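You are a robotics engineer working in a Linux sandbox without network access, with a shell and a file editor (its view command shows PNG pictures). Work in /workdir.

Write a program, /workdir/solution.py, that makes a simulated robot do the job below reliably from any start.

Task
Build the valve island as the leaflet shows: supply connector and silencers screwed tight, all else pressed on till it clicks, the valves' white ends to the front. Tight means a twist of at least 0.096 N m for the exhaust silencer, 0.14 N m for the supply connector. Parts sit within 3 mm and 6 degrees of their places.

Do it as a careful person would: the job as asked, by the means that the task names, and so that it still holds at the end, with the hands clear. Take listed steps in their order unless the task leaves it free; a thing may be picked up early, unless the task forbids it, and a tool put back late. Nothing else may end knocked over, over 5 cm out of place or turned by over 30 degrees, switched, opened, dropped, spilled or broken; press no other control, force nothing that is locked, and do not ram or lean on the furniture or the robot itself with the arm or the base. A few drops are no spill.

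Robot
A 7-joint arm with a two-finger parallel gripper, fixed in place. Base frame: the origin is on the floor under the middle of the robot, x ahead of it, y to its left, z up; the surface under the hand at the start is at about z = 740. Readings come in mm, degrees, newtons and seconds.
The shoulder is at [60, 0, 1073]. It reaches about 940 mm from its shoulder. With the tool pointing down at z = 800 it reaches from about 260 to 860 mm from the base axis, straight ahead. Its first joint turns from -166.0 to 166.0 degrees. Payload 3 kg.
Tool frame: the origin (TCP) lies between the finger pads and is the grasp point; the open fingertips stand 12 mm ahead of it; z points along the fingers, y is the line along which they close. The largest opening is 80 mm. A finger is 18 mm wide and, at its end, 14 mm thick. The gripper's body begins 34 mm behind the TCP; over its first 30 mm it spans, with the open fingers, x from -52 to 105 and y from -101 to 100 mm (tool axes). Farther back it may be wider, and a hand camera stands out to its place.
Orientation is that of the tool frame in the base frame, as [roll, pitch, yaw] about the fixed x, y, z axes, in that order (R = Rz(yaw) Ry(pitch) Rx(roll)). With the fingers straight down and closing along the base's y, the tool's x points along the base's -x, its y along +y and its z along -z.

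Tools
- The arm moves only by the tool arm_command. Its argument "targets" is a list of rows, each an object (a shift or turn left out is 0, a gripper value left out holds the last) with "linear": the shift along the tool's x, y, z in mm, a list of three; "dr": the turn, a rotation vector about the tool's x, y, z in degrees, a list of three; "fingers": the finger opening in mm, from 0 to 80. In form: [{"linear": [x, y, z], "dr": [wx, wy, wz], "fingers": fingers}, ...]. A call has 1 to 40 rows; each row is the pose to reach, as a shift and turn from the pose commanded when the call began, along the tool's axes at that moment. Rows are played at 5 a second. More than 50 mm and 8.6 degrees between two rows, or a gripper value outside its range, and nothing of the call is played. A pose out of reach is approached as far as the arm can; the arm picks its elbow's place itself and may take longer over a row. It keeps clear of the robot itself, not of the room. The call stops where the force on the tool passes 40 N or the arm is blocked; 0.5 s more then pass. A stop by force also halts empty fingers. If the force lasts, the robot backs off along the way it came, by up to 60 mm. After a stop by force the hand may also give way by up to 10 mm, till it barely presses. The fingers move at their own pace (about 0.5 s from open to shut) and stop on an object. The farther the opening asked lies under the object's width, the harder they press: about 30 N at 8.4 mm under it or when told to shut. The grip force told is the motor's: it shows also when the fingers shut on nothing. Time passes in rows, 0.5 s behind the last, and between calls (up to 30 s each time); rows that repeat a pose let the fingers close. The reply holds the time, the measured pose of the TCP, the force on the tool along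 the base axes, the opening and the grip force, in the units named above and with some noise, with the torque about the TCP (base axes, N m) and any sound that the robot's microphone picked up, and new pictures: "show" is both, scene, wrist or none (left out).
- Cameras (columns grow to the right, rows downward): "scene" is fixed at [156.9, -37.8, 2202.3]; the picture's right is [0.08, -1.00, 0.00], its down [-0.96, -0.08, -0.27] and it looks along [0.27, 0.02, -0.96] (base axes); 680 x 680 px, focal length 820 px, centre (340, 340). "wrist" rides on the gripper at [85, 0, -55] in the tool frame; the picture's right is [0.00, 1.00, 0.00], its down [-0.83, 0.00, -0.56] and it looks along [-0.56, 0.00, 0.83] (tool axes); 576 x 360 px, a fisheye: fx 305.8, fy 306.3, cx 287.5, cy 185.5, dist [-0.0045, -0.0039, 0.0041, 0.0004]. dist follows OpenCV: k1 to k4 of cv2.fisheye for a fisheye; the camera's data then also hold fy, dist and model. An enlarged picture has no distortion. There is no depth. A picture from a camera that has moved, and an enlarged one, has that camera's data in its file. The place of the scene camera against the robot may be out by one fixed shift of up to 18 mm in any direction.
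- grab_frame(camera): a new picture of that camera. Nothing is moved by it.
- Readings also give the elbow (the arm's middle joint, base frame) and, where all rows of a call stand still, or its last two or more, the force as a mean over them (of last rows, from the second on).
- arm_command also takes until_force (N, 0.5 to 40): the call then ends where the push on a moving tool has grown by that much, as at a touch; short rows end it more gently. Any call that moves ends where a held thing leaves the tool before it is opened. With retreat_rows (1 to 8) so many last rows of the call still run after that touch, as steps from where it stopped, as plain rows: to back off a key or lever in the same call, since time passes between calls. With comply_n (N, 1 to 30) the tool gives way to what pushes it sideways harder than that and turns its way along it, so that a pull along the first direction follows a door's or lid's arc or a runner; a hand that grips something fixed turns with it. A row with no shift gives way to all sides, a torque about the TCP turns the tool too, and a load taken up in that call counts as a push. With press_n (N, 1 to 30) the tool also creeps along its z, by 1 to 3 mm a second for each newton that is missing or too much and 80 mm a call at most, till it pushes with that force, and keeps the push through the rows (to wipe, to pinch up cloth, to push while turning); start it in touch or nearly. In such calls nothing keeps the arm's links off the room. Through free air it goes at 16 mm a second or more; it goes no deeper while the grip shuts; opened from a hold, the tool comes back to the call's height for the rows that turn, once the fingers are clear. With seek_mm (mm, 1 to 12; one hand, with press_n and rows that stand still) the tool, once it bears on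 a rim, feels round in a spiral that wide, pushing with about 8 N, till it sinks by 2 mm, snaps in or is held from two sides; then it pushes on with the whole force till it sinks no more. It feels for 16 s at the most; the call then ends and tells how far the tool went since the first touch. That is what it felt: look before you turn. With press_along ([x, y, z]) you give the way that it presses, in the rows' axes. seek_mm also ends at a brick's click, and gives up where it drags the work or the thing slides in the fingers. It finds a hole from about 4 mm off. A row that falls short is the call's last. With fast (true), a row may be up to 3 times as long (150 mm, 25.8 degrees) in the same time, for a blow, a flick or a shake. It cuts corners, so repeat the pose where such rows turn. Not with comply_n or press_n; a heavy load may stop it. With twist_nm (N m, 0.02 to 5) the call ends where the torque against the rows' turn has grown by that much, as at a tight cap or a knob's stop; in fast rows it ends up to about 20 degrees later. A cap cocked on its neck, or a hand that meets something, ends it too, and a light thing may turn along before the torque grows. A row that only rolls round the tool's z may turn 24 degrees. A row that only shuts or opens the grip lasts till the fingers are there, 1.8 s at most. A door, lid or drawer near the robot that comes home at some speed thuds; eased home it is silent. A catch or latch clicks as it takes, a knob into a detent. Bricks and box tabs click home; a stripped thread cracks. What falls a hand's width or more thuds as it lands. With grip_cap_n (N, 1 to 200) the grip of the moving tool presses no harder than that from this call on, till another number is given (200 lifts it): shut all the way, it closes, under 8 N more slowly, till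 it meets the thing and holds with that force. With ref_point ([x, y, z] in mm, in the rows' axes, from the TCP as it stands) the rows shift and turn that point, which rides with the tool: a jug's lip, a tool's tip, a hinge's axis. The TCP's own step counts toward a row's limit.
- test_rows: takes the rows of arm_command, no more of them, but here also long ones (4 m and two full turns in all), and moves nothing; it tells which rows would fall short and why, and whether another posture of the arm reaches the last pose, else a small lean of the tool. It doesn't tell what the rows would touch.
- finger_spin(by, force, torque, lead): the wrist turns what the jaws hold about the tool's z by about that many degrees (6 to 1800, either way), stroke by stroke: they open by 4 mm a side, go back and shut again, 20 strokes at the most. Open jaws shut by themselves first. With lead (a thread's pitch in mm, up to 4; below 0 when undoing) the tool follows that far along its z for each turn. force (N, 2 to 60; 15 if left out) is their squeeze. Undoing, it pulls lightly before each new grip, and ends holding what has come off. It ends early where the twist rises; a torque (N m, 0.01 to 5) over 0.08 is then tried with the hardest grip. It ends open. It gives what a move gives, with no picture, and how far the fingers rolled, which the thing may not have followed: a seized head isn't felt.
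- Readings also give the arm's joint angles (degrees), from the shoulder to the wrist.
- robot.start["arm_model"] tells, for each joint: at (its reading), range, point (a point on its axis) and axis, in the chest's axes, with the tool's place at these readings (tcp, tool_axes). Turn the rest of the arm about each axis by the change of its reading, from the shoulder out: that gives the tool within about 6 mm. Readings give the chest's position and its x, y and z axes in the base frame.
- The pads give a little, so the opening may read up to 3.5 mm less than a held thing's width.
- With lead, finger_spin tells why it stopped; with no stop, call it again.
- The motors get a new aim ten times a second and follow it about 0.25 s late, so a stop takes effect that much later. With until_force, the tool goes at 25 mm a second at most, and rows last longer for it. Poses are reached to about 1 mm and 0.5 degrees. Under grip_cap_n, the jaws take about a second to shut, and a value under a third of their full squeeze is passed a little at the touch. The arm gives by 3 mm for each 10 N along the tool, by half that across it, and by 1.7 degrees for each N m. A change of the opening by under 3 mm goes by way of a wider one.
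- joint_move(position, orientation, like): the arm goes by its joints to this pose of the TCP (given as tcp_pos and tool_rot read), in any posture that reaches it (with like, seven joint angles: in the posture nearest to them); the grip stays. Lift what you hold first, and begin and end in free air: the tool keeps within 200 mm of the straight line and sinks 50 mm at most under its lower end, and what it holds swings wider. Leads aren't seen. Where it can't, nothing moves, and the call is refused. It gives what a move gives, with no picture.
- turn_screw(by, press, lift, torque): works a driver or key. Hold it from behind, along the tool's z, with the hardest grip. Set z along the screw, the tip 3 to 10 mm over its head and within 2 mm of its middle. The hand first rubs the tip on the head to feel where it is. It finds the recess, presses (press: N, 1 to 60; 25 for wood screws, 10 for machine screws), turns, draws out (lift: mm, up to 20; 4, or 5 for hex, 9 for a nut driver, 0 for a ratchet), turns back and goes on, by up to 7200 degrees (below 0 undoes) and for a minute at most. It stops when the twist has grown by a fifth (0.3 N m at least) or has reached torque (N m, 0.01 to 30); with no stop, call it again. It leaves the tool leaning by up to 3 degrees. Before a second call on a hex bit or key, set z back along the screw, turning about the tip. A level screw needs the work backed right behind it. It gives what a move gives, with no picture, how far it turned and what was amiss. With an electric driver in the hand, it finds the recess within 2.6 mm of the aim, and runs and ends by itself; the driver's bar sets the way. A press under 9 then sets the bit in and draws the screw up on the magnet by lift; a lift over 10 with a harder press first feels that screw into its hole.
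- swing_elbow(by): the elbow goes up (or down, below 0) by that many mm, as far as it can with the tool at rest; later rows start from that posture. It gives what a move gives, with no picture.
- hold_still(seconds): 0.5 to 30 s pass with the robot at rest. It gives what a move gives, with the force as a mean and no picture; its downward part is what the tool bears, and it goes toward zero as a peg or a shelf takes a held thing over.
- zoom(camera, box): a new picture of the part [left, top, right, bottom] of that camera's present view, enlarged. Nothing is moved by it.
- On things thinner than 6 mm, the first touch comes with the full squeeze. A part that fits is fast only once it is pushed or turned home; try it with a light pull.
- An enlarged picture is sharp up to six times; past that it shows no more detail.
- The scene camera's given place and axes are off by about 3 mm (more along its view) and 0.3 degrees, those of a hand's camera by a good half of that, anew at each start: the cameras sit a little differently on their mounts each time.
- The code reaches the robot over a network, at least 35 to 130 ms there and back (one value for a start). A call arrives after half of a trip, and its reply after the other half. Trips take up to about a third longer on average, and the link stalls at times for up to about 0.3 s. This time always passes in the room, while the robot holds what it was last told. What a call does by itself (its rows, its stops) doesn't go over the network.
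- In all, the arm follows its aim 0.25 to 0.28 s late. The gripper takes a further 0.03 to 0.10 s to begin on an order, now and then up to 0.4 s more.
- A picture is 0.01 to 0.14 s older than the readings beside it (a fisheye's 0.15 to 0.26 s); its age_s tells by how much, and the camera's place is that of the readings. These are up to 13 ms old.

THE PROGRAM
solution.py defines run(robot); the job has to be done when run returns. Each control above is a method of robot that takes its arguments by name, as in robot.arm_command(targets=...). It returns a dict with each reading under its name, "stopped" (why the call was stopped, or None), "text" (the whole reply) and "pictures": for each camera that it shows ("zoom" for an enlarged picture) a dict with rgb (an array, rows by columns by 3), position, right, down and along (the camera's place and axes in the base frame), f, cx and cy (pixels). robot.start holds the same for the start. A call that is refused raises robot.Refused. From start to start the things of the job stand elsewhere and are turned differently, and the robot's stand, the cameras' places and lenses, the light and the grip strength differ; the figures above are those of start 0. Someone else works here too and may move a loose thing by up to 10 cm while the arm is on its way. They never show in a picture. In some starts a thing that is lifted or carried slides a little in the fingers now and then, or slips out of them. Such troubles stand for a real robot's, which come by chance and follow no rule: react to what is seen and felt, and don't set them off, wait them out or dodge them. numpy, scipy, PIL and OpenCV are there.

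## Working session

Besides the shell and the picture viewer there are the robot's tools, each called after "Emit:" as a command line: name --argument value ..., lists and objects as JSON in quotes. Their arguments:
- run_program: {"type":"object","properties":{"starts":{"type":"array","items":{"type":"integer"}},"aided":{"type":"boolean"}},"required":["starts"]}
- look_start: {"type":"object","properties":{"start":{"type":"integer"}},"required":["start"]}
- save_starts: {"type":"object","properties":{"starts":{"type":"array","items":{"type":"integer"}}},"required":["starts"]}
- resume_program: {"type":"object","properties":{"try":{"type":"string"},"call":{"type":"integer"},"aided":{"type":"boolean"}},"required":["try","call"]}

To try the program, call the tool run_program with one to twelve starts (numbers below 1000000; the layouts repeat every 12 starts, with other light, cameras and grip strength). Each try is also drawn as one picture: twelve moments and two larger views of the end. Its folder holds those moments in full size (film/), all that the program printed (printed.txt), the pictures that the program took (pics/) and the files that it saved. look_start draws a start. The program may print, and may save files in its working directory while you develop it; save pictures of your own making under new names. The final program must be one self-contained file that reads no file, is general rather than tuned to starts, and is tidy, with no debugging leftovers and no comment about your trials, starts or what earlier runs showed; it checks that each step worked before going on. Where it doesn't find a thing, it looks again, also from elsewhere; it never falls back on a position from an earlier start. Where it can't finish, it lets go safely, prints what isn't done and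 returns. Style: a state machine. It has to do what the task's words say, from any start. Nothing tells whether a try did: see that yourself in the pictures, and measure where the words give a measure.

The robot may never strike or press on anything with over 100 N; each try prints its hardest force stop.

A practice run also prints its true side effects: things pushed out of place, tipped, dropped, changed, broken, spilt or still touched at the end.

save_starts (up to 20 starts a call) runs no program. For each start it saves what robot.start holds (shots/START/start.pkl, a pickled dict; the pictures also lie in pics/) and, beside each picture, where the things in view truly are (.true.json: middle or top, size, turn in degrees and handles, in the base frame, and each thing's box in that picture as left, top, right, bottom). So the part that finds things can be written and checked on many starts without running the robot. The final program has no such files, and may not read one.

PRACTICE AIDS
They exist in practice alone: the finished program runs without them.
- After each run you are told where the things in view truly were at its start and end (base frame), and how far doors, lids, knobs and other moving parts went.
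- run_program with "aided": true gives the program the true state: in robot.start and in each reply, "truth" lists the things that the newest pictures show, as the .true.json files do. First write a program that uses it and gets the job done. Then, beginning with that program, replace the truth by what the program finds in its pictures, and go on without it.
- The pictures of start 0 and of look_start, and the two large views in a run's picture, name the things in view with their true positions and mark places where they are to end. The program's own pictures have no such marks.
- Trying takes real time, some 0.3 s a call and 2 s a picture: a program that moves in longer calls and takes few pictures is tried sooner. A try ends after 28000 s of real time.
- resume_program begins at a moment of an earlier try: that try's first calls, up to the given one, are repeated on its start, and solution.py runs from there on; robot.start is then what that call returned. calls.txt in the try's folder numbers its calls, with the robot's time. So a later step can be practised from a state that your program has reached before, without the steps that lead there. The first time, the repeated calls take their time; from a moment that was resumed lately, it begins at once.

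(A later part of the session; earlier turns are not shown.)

```bash
cd /workdir; cat dev/src/30_cam.py dev/src/35_man.py dev/src/40_see.py
```

```text
# ---------------------------------------------------------------- pictures

MOUNT = shift(85, 0, -55) @ turn(y=-34.2) @ turn(z=90)      # the hand camera in the tool frame
FRAME, FRAME_MIDDLE, FRAME_FOCUS = (576, 360), np.array([287.5, 185.5]), 306.0


def ramp(values, zero, one):
    return np.clip((values - zero) / (one - zero), 0, 1)


def fingers(gap):
    """The two fingers' pads and shanks, in the tool frame."""
    def piece(side, *rings):
        return Solid('', [[x, side * (gap / 2 + y), z] for z, half, near, far in rings
                          for x in (-half, half) for y in (near, far)])
    return [piece(side, *rings) for side in (-1, 1) for rings in (
        [(12.5, 9.5, -0.3, 13), (-9, 9.5, -0.3, 17)], [(-8, 10, 2, 17), (-24, 11, 9, 29), (-40, 12, 9, 29)])]


class View:
    """One enlarged picture of the hand camera, with the tool's pose and opening at that time."""

    def __init__(self, picture, tool, gap, mount):
        self.rgb = picture['rgb']
        self.focus = picture['f']
        self.middle = np.array([picture['cx'], picture['cy']]) - 0.5
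        self.tool, self.gap = tool, gap
        self.remount(mount)

    def remount(self, mount):
        self.camera = self.tool @ mount
        self.eye = self.camera[:3, 3]

    def develop(self, table):
        """Tells how much each pixel is of each colour, judged against the table's colour."""
        self.level = cv2.GaussianBlur(self.rgb.astype(np.float32), (0, 0), 0.7) / np.float32(table)
        log = np.log(self.level + 0.05)
        red, blue, light = log[..., 0] - log[..., 1], log[..., 2] - log[..., 1], self.level.max(2)
        plain = ramp(abs(red), 0.25, 0.15)
        self.colour = {
            'red': ramp(red, 0.3, 0.55) * ramp(blue, -0.6, -0.4),
            'blue': ramp(blue, 0.25, 0.45) * ramp(red, 0.25, 0.05),
            'green': ramp(red, -0.18, -0.35) * ramp(blue, 0.1, -0.05),
            'brown': ramp(blue, -0.18, -0.35) * ramp(red, 0.0, 0.1) * ramp(red, 0.5, 0.35),
            'yellow': ramp(blue, -0.3, -0.6) * ramp(light, 0.4, 0.6),
            'black': plain * ramp(light, 0.48, 0.3) * ramp(blue, 0.19, 0.12) * ramp(blue, -0.3, -0.15),
            'white': plain * ramp(light, 0.45, 0.65) * ramp(blue, 0.03, 0.06) * ramp(blue, 0.18, 0.14),
            'slate': plain * ramp(light, 0.9, 0.75) * ramp(blue, 0.11, 0.15) * ramp(blue, 0.3, 0.25)}
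        self.clear = 1 - self.cover([moved(self.tool, piece.corners) for piece in fingers(self.gap)], 3)
        return self

    def cover(self, hulls, grow=0):
        """The mask of these convex bodies, each given by its corners."""
        mask = np.zeros(self.rgb.shape[:2], np.uint8)
        for corners in hulls:
            if self.depth(corners).max() > 0:
                outline = np.clip(self.project(corners), -3e4, 3e4).round().astype(np.int32)
                cv2.fillConvexPoly(mask, cv2.convexHull(outline), 1)
        return cv2.dilate(mask, np.ones((2 * grow + 1,) * 2))

    def scale(self, point):
        """Pixels to the mm at this point."""
        return self.focus / max(self.depth(point), 1.0)

    def sees(self, point, radius=0.0):
        pixel = self.project(point)
        return bool(self.depth(point) > 20 and self.shows(pixel, radius * self.scale(point))
                    and self.clear[int(pixel[1]), int(pixel[0])])

    def depth(self, points):
        return (np.asarray(points, float) - self.eye) @ self.camera[:3, 2]

    def project(self, points):
        local = (np.asarray(points, float) - self.eye) @ self.camera[:3, :3]
        return local[..., :2] / np.maximum(local[..., 2:], 1.0) * self.focus + self.middle

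    def onto(self, pixels, height):
        """Where the rays through these pixels meet a level plane."""
        flat = (np.asarray(pixels, float) - self.middle) / self.focus
        rays = np.concatenate([flat, np.ones_like(flat[..., :1])], -1) @ self.camera[:3, :3].T
        return self.eye + rays * (height - self.eye[2]) / np.minimum(rays[..., 2:], -1e-3)

    def shows(self, pixels, border=0):
        return ((pixels >= border) & (pixels <= np.array(self.rgb.shape[1::-1]) - 1 - border)).all(-1)


def sample(image, pixels):
    """The image's values at these pixels (any array of x, y pairs)."""
    flat = pixels.reshape(-1, pixels.shape[-2], 2).astype(np.float32)
    values = cv2.remap(image, flat[..., 0], flat[..., 1], cv2.INTER_LINEAR, borderMode=cv2.BORDER_REPLICATE)
    return values.reshape(pixels.shape[:-1] + image.shape[2:])


def zoom_box(tool, point, radius):
    """The square of the fisheye frame that holds a ball round the point."""
    local = moved(inv(tool @ MOUNT), point)
    centre = FRAME_MIDDLE + unit(local[:2]) * math.radians(angle(local, UP)) * FRAME_FOCUS
    half = np.clip(FRAME_FOCUS * math.atan(radius / norm(local)), 44, FRAME[1] / 2)
    centre = np.clip(centre, half, np.array(FRAME) - half)
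    return [int(round(v)) for v in (*(centre - half), *(centre + half))]


# ---------------------------------------------------------------- finding the manifold

PITCH, PAD = 34.0, np.array([46.0, 16.0])
STATIONS = [2 * PITCH, PITCH, 0.0, -PITCH, -2 * PITCH]      # across the manifold, stations 1 to 5
DECK = 30.0                                                 # the manifold's top over the table


def greenness(view):
    rgb = cv2.GaussianBlur(view.rgb.astype(np.float32), (0, 0), 0.7)
    return (rgb[..., 1] - np.maximum(rgb[..., 0], rgb[..., 2] * 0.9)) / (rgb[..., 1] + 8)


def spot_manifold(view, height):
    """The manifold's pose from its row of green seals and the dark sockets behind them, or None.

    Its frame lies on the middle seal, x to the back and y to the supply port."""
    green = (greenness(view) > 0.2).astype(np.uint8)
    grey = view.rgb.astype(np.float32).mean(2)
    count, _, stats, centres = cv2.connectedComponentsWithStats(green)
    blobs = [view.onto(centres[k], height) for k in range(1, count) if stats[k, 4] > 60]
    inside = np.array([[x, y + side, 0] for y in STATIONS for x in (-18, 0, 19) for side in (-5, 5)])
    beside = np.array([[x, y + side, 0] for y in STATIONS for x in (-18, 0, 19) for side in (-15, 15)])
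    sockets = np.array([[x, y + side, 4] for y in STATIONS for x in (33, 40, 47) for side in (-11, 11)])
    best, found = 0.7, None
    for a, b in itertools.permutations(blobs, 2):
        steps = round(norm(b - a) / PITCH)
        if not 2 <= steps <= 4 or abs(norm(b - a) / steps - PITCH) > 3:
            continue
        for first in range(5 - steps):
            pose = shift(*(a + b) / 2) @ turn(z=bearing(b - a) - 90) @ shift(y=(2 - first - steps / 2) * PITCH)
            seen = [view.project(moved(pose, points)) for points in (inside, beside, sockets, sockets * [-1, 1, 1])]
            if not view.shows(seen[0]).all():
                continue
            score = sample(green, seen[0]).mean() - sample(green, seen[1]).mean()
            if score > best and sample(grey, seen[2]).mean() < sample(grey, seen[3]).mean():
                best, found = score, pose
    return found


def seal_outline():
    """Points on the seals' edges and the outward directions there, in the manifold's frame."""
    points, normals = [], []
    for y, side in itertools.product(STATIONS, (-1, 1)):
        for t in np.linspace(-0.42, 0.42, 8):
            points.append([t * PAD[0], y + side * PAD[1] / 2, 0])
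            normals.append([0, side, 0])
        for t in np.linspace(-0.35, 0.35, 5):
            points.append([side * PAD[0] / 2, y + t * PAD[1], 0])
            normals.append([side, 0, 0])
    return np.array(points), np.array(normals, float)


def seal_edges(view, points, normals, reach):
    """Where the picture shows those edges: which were found, their pixels and their normals."""
    pixels = view.project(points)
    along = unit(view.project(points + 0.1 * np.cross(normals, UP)) - pixels)
    across = along[:, ::-1] * [1, -1]
    across *= np.sign(((view.project(points + 0.1 * normals) - pixels) * across).sum(1))[:, None]
    steps = np.arange(-reach, reach + 0.1, 0.25)
    lines = pixels[:, None] + across[:, None] * steps[:, None]
    level = cv2.GaussianBlur(view.rgb.astype(np.float32).mean(2), (0, 0), 0.8)
    rise = np.gradient(map_coordinates(level, [lines[..., 1], lines[..., 0]], mode='nearest'), axis=1)
    green = sample(greenness(view), np.stack([lines - 3 * across[:, None], lines + 3 * across[:, None]]))
    rise *= (green[0] > 0.15) & (green[1] < 0.15)
    peak = rise.argmax(1)
    good = view.shows(lines, 3).all(1) & (rise.max(1) > 0.8) & (peak > 0) & (peak < len(steps) - 1)
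    return good, pixels + across * steps[peak, None], across


def calibrate(views, manifold, felt=False):
    """Fits the camera's mount and the manifold's pose to the seals' edges in all views.

    Returns both and the median miss in pixels. A height that was felt is kept."""
    points, normals = seal_outline()
    priors = np.array([0.1, 0.1, 0.1, 0.3, 0.3, 0.3, 0.01, 0.01, 0.01, 0.01, 0.01])

    def unpack(x):
        for view in views:
            view.remount(MOUNT @ nudge(x[:6]))
        pose = manifold @ shift(x[6], x[7], 0 if felt else x[8]) @ turn(z=x[9])
        return pose, moved(pose, points + normals * x[10])

    def misses(x):
        world = unpack(x)[1]
        return np.concatenate([((view.project(world) - pixels) * across).sum(1)[good]
                               for view, (good, pixels, across) in zip(views, edges)] + [x * priors])

    x = np.zeros(11)
    for reach in (18, 12, 6, 3, 3):
        pose, world = unpack(x)
        edges = [seal_edges(view, world, normals @ pose[:3, :3].T, reach) for view in views]
        fit = least_squares(misses, x, loss='cauchy', f_scale=reach / 8)
        x = fit.x
    enough = sum(good.sum() > 30 for good, _, _ in edges) >= 3
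    return MOUNT @ nudge(x[:6]), unpack(x)[0], np.median(abs(fit.fun)) if enough else math.inf



# ---------------------------------------------------------------- finding parts

def outline(kind, eye):
    """The points of a part's pieces that an eye (in the part's frame) sees on their outlines."""
    found = []
    for piece in kind.pieces:
        facing = ((eye - piece.edges[:, :1]) * piece.edges[:, 2:]).sum(2) > 0
        creased = ((piece.edges[:, 2] * piece.edges[:, 3]).sum(1) < 0.6) & (piece.colour == 'metal')
        edges = piece.edges[(facing[:, 0] != facing[:, 1]) | creased & facing[:, 0]]
        for other in kind.pieces:
            if other is not piece:
                edges = edges[~other.hides(edges[:, 0], eye)]
        if len(edges):
            found.append((piece, edges))
    return found


def find_edges(view, kind, pose, reach):
    """Looks across the part's outlines for its edges, so many pixels either way.

    Returns the outline's points, the pixels found for them, the normals there and how sure each is."""
    steps = np.arange(-reach - 3, reach + 3.1, 0.5)
    rows = [np.zeros((0, 8))]
    for piece, edges in outline(kind, moved(inv(pose), view.eye)):
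        pixels = view.project(moved(pose, edges[:, 0]))
        across = unit(view.project(moved(pose, edges[:, 0] + 0.1 * edges[:, 1])) - pixels)[:, ::-1] * [1, -1]
        across *= np.sign(((pixels - view.project(moved(pose, piece.corners.mean(0)))) * across).sum(1))[:, None]
        lines = pixels[:, None] + across[:, None] * steps[:, None]
        level = sample(view.level, lines)
        rise = norm(level[:, 2:] - level[:, :-2], axis=2)
        before, here, after = rise[:, 4:-6], rise[:, 5:-5], rise[:, 6:-4]
        merit = here / (here + 0.03) * (here >= before) * (here > after) / (1 + (steps[6:-6] / reach) ** 2)
        if piece.colour in view.colour:
            member = sample(view.colour[piece.colour], lines)
            inner, outer = (member[:, :-12] + member[:, 2:-10]) / 2, (member[:, 12:] + member[:, 10:-2]) / 2
            merit *= 0.1 + 0.9 * inner * (1 - 0.85 * outer)
        else:
            merit *= 0.4 * here / (here + 0.03)
        at = np.arange(len(lines)), merit.argmax(1)
        offset = steps[6:-6][at[1]] + 0.25 * (after - before)[at] / np.maximum((2 * here - after - before)[at], 1e-6)
        seen = view.shows(pixels, 4) & (sample(view.clear, lines[:, [4, len(steps) // 2, -5]]).min(1) > 0)
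        rows.append(np.column_stack([edges[:, 0], pixels + across * offset[:, None], across, merit[at]])[seen])
    rows = np.concatenate(rows)
    return rows[:, :3], rows[:, 3:5], rows[:, 5:7], rows[:, 7]


def fit_edges(views, kind, pose, slack, reaches=(5.0, 3.0, 1.5, 0.8), frame=None):
    """Moves the part till its outlines lie on the pictures' edges.

    The slack is how far (mm, degrees) it may well be off, along the axes of the frame (else the base's).
    Returns the pose and the mean sureness of the edges that then fit."""
    centre = moved(pose, kind.centre)
    frame = shift(*centre) if frame is None else frame
    within = inv(frame) @ pose
    slack, x, support = np.array(slack, float), np.zeros(6), 0.0

    def misses(x):
        moved_pose = frame @ nudge(x * slack) @ within
        return np.concatenate([((view.project(moved(moved_pose, points)) - pixels) * across).sum(1)
                               for view, (points, pixels, across, _) in zip(views, edges)])

    for reach in reaches:
        spans = [max(2, round(reach * view.scale(centre))) for view in views]
        edges = [find_edges(view, kind, frame @ nudge(x * slack) @ within, span) for view, span in zip(views, spans)]
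        sure = np.concatenate([found[3] for found in edges])
        widths = np.concatenate([np.full(len(found[3]), span / 3) for found, span in zip(edges, spans)])
        if len(sure) < 10:
            return pose, 0.0
        slopes = np.column_stack([(misses(x + 0.01 * step) - misses(x)) / 0.01 for step in np.eye(6)])
        for widen in (3, 2, 1.4, 1, 1):
            miss = misses(x)
            weights = sure / (1 + (miss / widths / widen) ** 2) ** 2 / (2 * widths) ** 2
            x -= np.linalg.solve((slopes.T * weights) @ slopes + np.eye(6), (slopes.T * weights) @ miss + x)
        support = np.mean(sure * (abs(misses(x)) < 1.5 * widths))
    return frame @ nudge(x * slack) @ within, support


def stencils(view, kind, pose, origin, zoom, size):
    """Masks of the part's colours as the view would show them, and a band round its own colour."""
    eye = moved(inv(pose), view.eye)
    axis = 0 if kind.symmetry == 360 else 2

    def order(piece):
        if piece.colour == 'yellow':
            return 1.0 if eye[2] > kind.height else -math.inf
        return -abs(eye[axis] - np.clip(eye[axis], piece.corners[:, axis].min(), piece.corners[:, axis].max()))

    names = sorted({piece.colour for piece in kind.pieces})
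    labels = np.zeros((size, size), np.uint8)
    for piece in sorted(kind.pieces, key=order):
        corners = ((view.project(moved(pose, piece.corners)) - origin) * zoom + size // 2) * 16
        cv2.fillConvexPoly(labels, cv2.convexHull(corners.astype(np.int32)), names.index(piece.colour) + 1, shift=4)
    masks = {name: np.float32(labels == k + 1) for k, name in enumerate(names) if name != 'metal'}
    inner = cv2.dilate(masks[kind.colour], np.ones((3, 3)))
    return masks, cv2.dilate(inner, cv2.getStructuringElement(cv2.MORPH_ELLIPSE, (7, 7))) - inner


class Matcher:
    """Scores how well a part's colours would fit one view, anywhere within a radius of a point."""
    GRAIN, SIZE = 0.8, 101      # mm to the pixel, and the stencils' width

    def __init__(self, view, kind, point, radius):
        self.view, self.kind = view, kind
        self.zoom = 1 / (self.GRAIN * view.scale(point))
        self.origin, self.half = view.project(point), self.SIZE // 2 + int(1.3 * radius / self.GRAIN)
        warp = np.column_stack([np.eye(2) * self.zoom, self.half - self.origin * self.zoom])
        self.maps = {name: cv2.warpAffine(view.colour[name] * view.clear, warp, (2 * self.half + 1,) * 2)
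                     for name in {piece.colour for piece in kind.pieces} - {'metal'}}

    def scores(self, pose, centres):
        """The fit of the part in this attitude, with its centre at each of these points."""
        middle = self.view.project(moved(pose, self.kind.centre))
        masks, band = stencils(self.view, self.kind, pose, middle, self.zoom, self.SIZE)
        areas = {name: mask.sum() for name, mask in masks.items() if mask.sum() > 3 and name != 'yellow'}
        if self.kind.colour not in areas:
            return np.zeros(centres.shape[:-1])
        total = sum(area ** 0.5 for area in areas.values())
        kernels = {name: masks[name] / (area ** 0.5 * total) for name, area in areas.items()}
        kernels[self.kind.colour] -= 0.7 * band / band.sum()
        if 'yellow' in masks:
            far = cv2.erode(1 - masks['yellow'], np.ones((3, 3))) * masks[self.kind.colour]
            kernels['yellow'] = 0.1 * masks['yellow'] / max(masks['yellow'].sum(), 20) - 0.004 * far
        fits = sum(cv2.matchTemplate(self.maps[name], np.float32(kernel), cv2.TM_CCORR)
                   for name, kernel in kernels.items())
        return sample(fits, (self.view.project(centres) - self.origin) * self.zoom + self.half - self.SIZE // 2)


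def likeness(views, thing):
    """How well the part's colours fit the views where it is said to be (0 to 1)."""
    return float(np.mean([Matcher(view, thing.kind, thing.centre, 2).scores(thing.pose, thing.centre[None])[0]
                          for view in views]))


def settle(views, kind, pose, table):
    """Refines a rough pose. A part that is all but level is taken to be so, and to rest on the table if it nearly does."""
    pose, support = fit_edges(views, kind, pose, [4, 4, 4, 8, 8, 8])
    rests = np.concatenate([np.eye(3), -np.eye(3)])
    down = pose[:3, :3] @ rests[(rests @ pose[2, :3]).argmax()]
    if angle(down, UP) < (2.5 if kind.boxy else 6):
        centre = moved(pose, kind.centre)
        pose = shift(*centre) @ swing(down, UP) @ shift(*-centre) @ pose
        above = Thing(kind, pose).lowest - table
        resting = abs(above) < 2
        pose, support = fit_edges(views, kind, shift(z=-above * resting) @ pose,
                                  [2, 2, 0.1 if resting else 2, 0.01, 0.01, 4], (1.5, 0.8))
    thing = Thing(kind, pose)
    thing.score = 0.6 * likeness(views, thing) + 0.6 * support
    return thing


def rough_poses(views, kind, point, radius, attitudes, places):
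    """The best fits of the part's colours among these attitudes, each at the centres that places gives for it."""
    matchers = [Matcher(view, kind, point, radius) for view in views]
    found = []
    for attitude in attitudes:
        pose = attitude @ shift(*-kind.centre)
        centres = places(pose)
        scores = sum(matcher.scores(shift(*point) @ pose, centres) for matcher in matchers) / len(views)
        scores -= 0.002 * (centres[..., 2] - centres[..., 2].min())
        found.append((scores.max(), shift(*centres.reshape(-1, 3)[scores.argmax()]) @ pose))
    found.sort(key=lambda entry: -entry[0])
    return [pose for score, pose in found[:5] if score > max(0.2, found[0][0] - 0.12)]


def locate(views, kind, point, table):
    """The likeliest pose of such a part near the point, as a Thing."""
    span = np.arange(-22, 22.1, 1.0)
    grid = np.stack(np.meshgrid(point[0] + span, point[1] + span, table + np.array([0, 5, 9, 18, DECK])), -1)
    grid = grid.reshape(len(span), -1, 3)
    best = Thing(kind, shift(*point), 0.0)
    for rank, attitudes in enumerate(kind.attitudes()):
        bar = best.score + 0.03 * (rank > 0)
        for pose in rough_poses(views, kind, point, 37, attitudes, lambda rest: grid - UP * Thing(kind, rest).lowest):
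            thing = settle(views, kind, pose, table)
            if thing.score > max(bar, best.score) and thing.lowest > table - 5:
                best = thing
        if best.score > 0.8:
            break
    return best


def pad_frame(tool):
    """The tool's frame, turned about the line of the pads till its z points as far up as it can."""
    up = unit(UP - tool[:3, 1] * tool[2, 1])
    frame = tool.copy()
    frame[:3, :3] = np.column_stack([np.cross(tool[:3, 1], up), tool[:3, 1], up])
    return frame


def locate_held(view, held):
    """Where a part is that may have slid or tipped between the pads, as a Thing in the tool frame.

    It is the same Thing if the picture shows no plain change."""
    kind, frame, pose = held.kind, pad_frame(view.tool), view.tool @ held.pose

    def refined(start, slack, reaches):
        found, support = fit_edges([view], kind, start, slack, reaches, frame)
        return Thing(kind, found, 0.6 * likeness([view], Thing(kind, found)) + 0.6 * support)

    def change(thing):
        return norm(thing.pose[:3, 3] - pose[:3, 3]) / 1.8 + norm(rotvec(inv(pose) @ thing.pose)) / 8

    best = refined(pose, [0.3, 0.15, 3, 0.3, 6, 0.3], (3.0, 1.5, 0.8, 0.6))
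    bar = best.score + 0.08
    centre, span = moved(pose, kind.centre), np.arange(-16, 16.1, 0.7)
    grid = centre + np.stack(np.meshgrid(span, 0.0, span), -1)[0] @ frame[:3, :3].T
    attitudes = [placed(frame @ turn(y=tip) @ inv(frame) @ pose, 0) for tip in range(-48, 49, 6)]
    for start in rough_poses([view], kind, centre, 24, attitudes, lambda _: grid)[:4]:
        thing = refined(start, [2, 0.15, 3, 0.3, 6, 0.3], (3.0, 1.5, 0.8, 0.6))
        if thing.score > bar:
            best, bar = thing, thing.score
    return Thing(kind, inv(view.tool) @ best.pose, best.score) if change(best) > 1.3 else held
```

```bash
cd /workdir; cat dev/src/45_room.py dev/src/50_arm.py
```

```text
# ---------------------------------------------------------------- what stands on the table

SURE = 0.48     # the score from which a part counts as seen


class Box:
    def __init__(self, pose, *spans):
        spans = np.array(spans, float)
        self.pose, self.half = pose @ shift(*spans.mean(1)), np.ptp(spans, axis=1) / 2

    @property
    def corners(self):
        return moved(self.pose, list(itertools.product(*zip(-self.half, self.half))))

    def crossed(self, a, b):
        """Whether the straight line between the two points passes through the box."""
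        a, b = moved(inv(self.pose), [a, b])
        shares = (np.array([-self.half, self.half]) - a) / np.where(abs(b - a) < 1e-6, 1e-6, b - a)
        return max(shares.min(0).max(), 0) < min(shares.max(0).min(), 1)


def bounds(thing):
    return Box(thing.pose, *zip(thing.kind.corners.min(0), thing.kind.corners.max(0)))


def clearance(boxes, others):
    """The least gap between two sets of boxes; below 0 where they overlap."""
    a, b = np.array([box.pose for box in boxes])[:, None], np.array([box.pose for box in others])[None]
    axes_a, axes_b = np.broadcast_arrays(a[..., :3, :3].swapaxes(2, 3), b[..., :3, :3].swapaxes(2, 3))
    crossed = np.cross(axes_a[:, :, :, None], axes_b[:, :, None]).reshape(len(boxes), len(others), 9, 3)
    crossed = np.where(norm(crossed, axis=3, keepdims=True) > 0.01, unit(crossed), UP)
    axes = np.concatenate([axes_a, axes_b, crossed], 2)
    gaps = abs(axes @ (a - b)[..., :3, 3:])
    gaps -= abs(axes @ a[..., :3, :3]) @ np.array([box.half for box in boxes])[:, None, :, None]
    gaps -= abs(axes @ b[..., :3, :3]) @ np.array([box.half for box in others])[None, :, :, None]
    return float(gaps.max(2).min())


class Room:
    """The manifold, the leaflet, the trays and the parts, as last seen."""
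    LEAFLET_WIDTH, LEAFLET_HEIGHT, LEAFLET_LEAN = 420.0, 300.0, 18.0
    BEHIND, ASIDE = 450.0, 635.0    # the hand keeps within this much of the manifold: walls may stand beyond

    def __init__(self, manifold):
        self.manifold = manifold
        self.table = manifold[2, 3] - DECK
        self.top = Box(shift(z=self.table), (-2000, 2000), (-2000, 2000), (-50, -0.6))
        self.walls = [Box(manifold, (self.BEHIND, 900), (-900, 900), (-DECK, 900))]
        self.walls += [Box(manifold, (-900, 900), (side * self.ASIDE, side * 900), (-DECK, 900)) for side in (-1, 1)]
        self.body = Box(manifold, (-57, 60), (-147, 147), (-DECK, 0))
        self.feet = Box(manifold, (-57, 60), (-166, 166), (-DECK, 7 - DECK))
        self.sockets = Box(manifold, (25, 55), (-81, 81), (0, 6))
        self.leaflet, self.trays = [], []
        self.loose, self.fitted = [], []

    def obstacles(self, near=None, but=None):
        """All as boxes, the table first; of the parts only those near a point, if one is given."""
        things = [bounds(thing) for thing in self.loose + self.fitted
                  if thing is not but and (near is None or norm(thing.centre - near) < 220)]
        return [self.top, self.body, self.feet, self.sockets] + self.walls + self.leaflet + self.trays + things

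    def free_spots(self, thing):
        """Open places on the table within easy reach, the best first."""
        obstacles, spots = self.obstacles(but=thing)[1:], []
        for x, y in itertools.product(range(-240, 100, 20), range(-400, 401, 20)):
            spot = moved(self.manifold, [x, y, -DECK])
            out = norm((spot - SHOULDER)[:2])
            if 340 < out < 640:
                gap = clearance([Box(placed(self.manifold, spot), (-1, 1), (-1, 1), (0, 60))], obstacles)
                if gap > 50:
                    edge = max(0, -x - 180) + max(0, abs(y) - 300)
                    spots.append((max(0, 110 - gap) + 0.3 * abs(out - 500) + 0.6 * edge
                                  + 0.08 * norm(spot - thing.centre), spot))
        spots.sort(key=lambda entry: entry[0])
        best = []
        for _, spot in spots:
            if all(norm(spot - other) > 80 for other in best):
                best.append(spot)
        return best

    def plan_view(self, views, images, height, cell):
        """The mean of the views' images as they fall on a level plane, on a grid in the manifold's frame."""
        grid = np.stack(np.meshgrid(np.arange(-400, 400, cell), np.arange(-650, 650, cell), height - DECK,
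                                    indexing='ij'), -1)[:, :, 0]
        points = moved(self.manifold, grid)
        total = count = 0
        for view, image in zip(views, images):
            pixels = view.project(points)
            seen = view.shows(pixels) * sample(view.clear * (1 - view.cover([self.body.corners], 2)), pixels)
            total, count = total + seen * sample(image, pixels), count + seen
        return np.float32(total / np.maximum(count, 1)), grid

    def find_leaflet(self, views):
        """Its foot is the nearest long straight line on the table behind the manifold."""
        edges = []
        for view in views:
            step = cv2.morphologyEx(np.log(view.level[..., 1] + 0.05), cv2.MORPH_GRADIENT, np.ones((3, 3)))
            patches = np.maximum(view.colour['slate'], view.colour['black'])
            patches = cv2.dilate(cv2.erode(patches, np.ones((5, 5))), np.ones((17, 17)))
            edges.append(np.float32((step > 0.07) & (patches < 0.5)))
        image, grid = self.plan_view(views, edges, 0, 2.0)
        middle, lines = (image.shape[1] / 2, image.shape[0] / 2), []
        for yaw in np.arange(-25, 25.1, 0.5):
            turned = cv2.warpAffine(image, cv2.getRotationMatrix2D(middle, -yaw, 1), image.shape[::-1])
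            share = cv2.blur(turned, (int(self.LEAFLET_WIDTH / 2), 1), borderType=cv2.BORDER_CONSTANT)
            lines += [(share[row].max(), yaw, grid[row, share[row].argmax()]) for row in range(len(share))
                      if grid[row, 0, 0] > 70 and share[row].max() > 0.6]
        if not lines:
            return False
        nearest = min(foot[0] for _, _, foot in lines)
        _, yaw, foot = max((line for line in lines if line[2][0] < nearest + 6), key=lambda line: line[0])
        pose = self.manifold @ turn(z=yaw) @ shift(*foot) @ turn(y=self.LEAFLET_LEAN)
        half = self.LEAFLET_WIDTH / 2 + 8
        self.leaflet = [Box(pose, (-5, 60), (-half, half), (0, self.LEAFLET_HEIGHT))]
        return True

    def find_trays(self, views):
        """The wide grey patch is the valves' shallow tray, any other a rack."""
        images = [view.colour['slate'] * (1 - view.cover([box.corners for box in self.leaflet])) for view in views]
        self.trays = []
        for height, shallow in ((8, True), (18, False)):
            image, grid = self.plan_view(views, images, height, 2.0)
            mask = cv2.morphologyEx(np.uint8(image > 0.4), cv2.MORPH_OPEN, np.ones((3, 3)))
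            for contour in cv2.findContours(mask, cv2.RETR_EXTERNAL, cv2.CHAIN_APPROX_SIMPLE)[0]:
                corners = grid[contour[:, 0, 1], contour[:, 0, 0], :2]
                middle, size, yaw = cv2.minAreaRect(np.float32(corners))
                if not 80 < min(size) <= max(size) < 300 or (max(size) > 208) != shallow:
                    continue
                pose = self.manifold @ shift(*middle, -DECK) @ turn(z=yaw)
                x, y = np.array(size) / 2 + 1.5
                if shallow:
                    self.trays += [Box(pose, xs, ys, (0, height)) for side in (-1, 1) for xs, ys in (
                        ((side * (x - 7), side * x), (-y, y)), ((-x, x), (side * (y - 7), side * y)))]
                self.trays.append(Box(pose, (-x, x), (-y, y), (0, 5 if shallow else height)))

    def fixed_colours(self, view, colour):
        """The mask of what has this colour and is no loose part."""
        hulls = [box.corners for box in self.leaflet] + [bounds(thing).corners for thing in self.fitted]
        if colour in ('green', 'brown'):
            hulls += [Box(self.manifold, (-24, 24), (y - 9, y + 9), (0, 6 if colour == 'brown' else 0)).corners
                      for y in STATIONS]
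        if colour == 'black':
            foot = np.array([[x, y, z] for x in (-57, 60) for y, z in ((146, 0), (146, -DECK), (166, 5 - DECK), (166, -DECK))])
            hulls += [self.sockets.corners] + [moved(self.manifold, foot * [1, side, 1]) for side in (-1, 1)]
        return view.cover(hulls, 2)

    def find_parts(self, views, known=()):
        """All loose parts that the views show, beyond those known."""
        found = list(known)
        tried = []
        for kind in KINDS:
            patches = []
            for view in views:
                mask = np.uint8(view.colour[kind.colour] > 0.5) * view.clear * (1 - self.fixed_colours(view, kind.colour))
                if kind is COIL:
                    mask = cv2.morphologyEx(mask, cv2.MORPH_OPEN, np.ones((5, 5)))
                count, labels, stats, _ = cv2.connectedComponentsWithStats(mask)
                patches += [(view, np.argwhere(labels == k)[:, ::-1]) for k in range(1, count) if stats[k, 4] > 15]
            for view, pixels in sorted(patches, key=lambda patch: -len(patch[1])):
                for _ in range(3):
                    explained = view.cover([bounds(thing).corners for thing in found], 3)
                    pixels = pixels[explained[pixels[:, 1], pixels[:, 0]] == 0]
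                    if not len(pixels):
                        break
                    point = view.onto(pixels[norm(pixels - pixels.mean(0), axis=1).argmin()], self.table + 22)
                    area = len(pixels) / view.scale(point) ** 2
                    if not kind.patch[0] < area < kind.patch[1] or not self.in_reach(point) \
                            or any(kind is other and norm(point - spot) < 8 for other, spot in tried):
                        break
                    tried.append((kind, point))
                    showing = sorted((other for other in views if other.sees(point, 12)), key=lambda other: -other.scale(point))
                    thing = locate(showing[:3], kind, point, self.table) if showing else None
                    if not thing or thing.score < SURE or any(norm(thing.centre - other.centre) < 11 for other in found):
                        break
                    found.append(thing)
        return found[len(known):]

    def update(self, views, sure=None):
        """Takes in new pictures: drops the parts that they plainly don't show, and adds those that are new."""
        def gone(thing):
            if sure and norm(thing.centre - sure.centre) < 11:
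                return True
            around = self.obstacles(thing.centre, thing)[1:]
            showing = [view for view in views if view.sees(thing.centre, 25)
                       and not any(box.crossed(thing.centre, view.eye) for box in around)]
            return bool(showing) and max(likeness([view], thing) for view in showing) < 0.3

        self.loose = [thing for thing in self.loose if not gone(thing)] + ([sure] if sure else [])
        self.loose += self.find_parts(views, self.loose)

    @staticmethod
    def in_reach(point):
        return 200 < norm((point - SHOULDER)[:2]) < 930

# ---------------------------------------------------------------- the arm

SHOULDER = np.array([60.0, 0.0, 1073.0])
REACH = 708.0
ROLL_MIDDLE, ROLL_SPAN = 45.0, 150.0     # headings that the last joint allows, against the arm's bearing


def roll(tool):
    """The tool's heading against the arm's bearing, in the last joint's range."""
    return wrap(split(tool)[1] - bearing(tool[:3, 3] - SHOULDER), ROLL_MIDDLE)


def reach(tool):
    """How far the wrist stands from the shoulder."""
    flange = tool[:3, 3] - 207 * tool[:3, 2] - SHOULDER
    along = flange @ tool[:3, 2]
    return math.hypot(along, norm(flange - along * tool[:3, 2]) - 88)


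def drawn_in(tool, by):
    """The same attitude, nearer to the robot."""
    return shift(*-by * unit((tool[:3, 3] - SHOULDER) * [1, 1, 0])) @ tool


def hand(tool, opening):
    """The fingers, the gripper's body, the camera and the wrist as boxes."""
    boxes = []
    for side in (-1, 1):
        knuckle = tool @ shift(0, side * (opening / 2 + 14.3), -4)
        boxes += [Box(knuckle, (-9, 9), (0, -side * 14.3), (0, 16)),
                  Box(knuckle @ turn(x=side * 30), (-11, 11), (0, -side * 13), (-30, 0))]
    return boxes + [Box(tool, *spans) for spans in (
        ((-23, 23), (-103, 103), (-100, -34)), ((-54, 110), (-22, 22), (-100, -48)),
        ((-33, 33), (-103, 103), (-100, -64)), ((-55, 55), (-55, 55), (-270, -100)))]


def between(start, end, step=45.0, twist=8.0):
    """Poses along the straight line, rolling the way round that the last joint allows."""
    (slant0, heading0), (slant1, _) = split(start), split(end)
    spin = roll(end) - roll(start) + wrap(bearing(end[:3, 3] - SHOULDER) - bearing(start[:3, 3] - SHOULDER))
    if norm(rotvec(inv(start) @ end)) < 25:
        spin = wrap(spin)
    way = end[:3, 3] - start[:3, 3]
    count = max(1, math.ceil(max(norm(way) / step, math.hypot(spin, norm(slant1 - slant0)) * 1.05 / twist)))
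    if norm(slant1 - slant0) > 5:
        count = max(count, math.ceil((abs(spin) + norm(slant1 - slant0)) / twist))
    return [shift(*start[:3, 3] + way * t) @ turn(*slant0 + (slant1 - slant0) * t) @ turn(z=heading0 + spin * t) @ DOWN
            for t in np.arange(1, count + 1) / count]


class Arm:
    """Keeps the latest readings and turns poses in the base frame into rows."""

    def __init__(self, robot):
        self.robot = robot
        self.heard = ''
        self.pops = []          # where the tool was when a part was heard to come loose
        self.note(robot.start)

    def note(self, reply):
        self.pose = shift(*reply['tcp_pos'])
        self.pose[:3, :3] = Rotation.from_euler('xyz', reply['tool_rot'], degrees=True).as_matrix()
        self.gap = reply['finger_gap']
        self.force = np.array(reply.get('mean force', reply['wrist_force']), float)
        self.joints = reply['joint angles']
        self.stopped = reply['stopped'] or ''
        self.heard += str(reply.get('heard', ''))
        if 'pop' in str(reply.get('heard', '')):
            self.pops.append(self.point)
        return reply

    @property
    def point(self):
        return self.pose[:3, 3].copy()

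    def rows(self, poses, fingers=None):
        steps = [inv(self.pose) @ pose for pose in poses]
        grip = {} if fingers is None else {'fingers': float(np.clip(fingers, 0, 80))}
        return [dict(linear=step[:3, 3].tolist(), dr=rotvec(step).tolist(), **grip) for step in steps]

    def reaches(self, stops):
        """Whether the arm can go through these poses, one after the other."""
        poses = [self.pose]
        for stop in stops:
            poses += between(poses[-1], stop, 300, 30)
        return 'would fall short' not in self.robot.test_rows(targets=self.rows(poses[1:41]))

    def play(self, poses, fingers=None, **options):
        """Runs through the poses; False if the arm was stopped on the way."""
        while poses:
            count = 1
            while count < min(len(poses), 40) and norm(rotvec(inv(self.pose) @ poses[count])) < 165:
                count += 1
            self.note(self.robot.arm_command(targets=self.rows(poses[:count], fingers), **options))
            if self.stopped:
                return False
            poses = poses[count:]
            if poses:
                poses = between(self.pose, poses[0])[:-1] + poses
        return True

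    def move(self, pose, step=45.0, fingers=None, **options):
        return self.play(between(self.pose, pose, step) + [pose], fingers, **options)

    def grip(self, opening, rows=2, **options):
        self.note(self.robot.arm_command(targets=[dict(fingers=float(np.clip(opening, 0, 80)))] * rows, **options))

    @property
    def twisted(self):
        """Whether the elbow has wandered far from its place over the line to the hand."""
        return max(abs(self.joints[0] - bearing(self.point - SHOULDER)), abs(self.joints[2])) > 65

    def untwist(self):
        angles = Rotation.from_matrix(self.pose[:3, :3]).as_euler('xyz', degrees=True)
        like = [bearing(self.point - SHOULDER), 0, 0, 120, 0, 60, -roll(self.pose)]
        self.note(self.robot.joint_move(position=self.point.tolist(), orientation=angles.tolist(), like=like))
```

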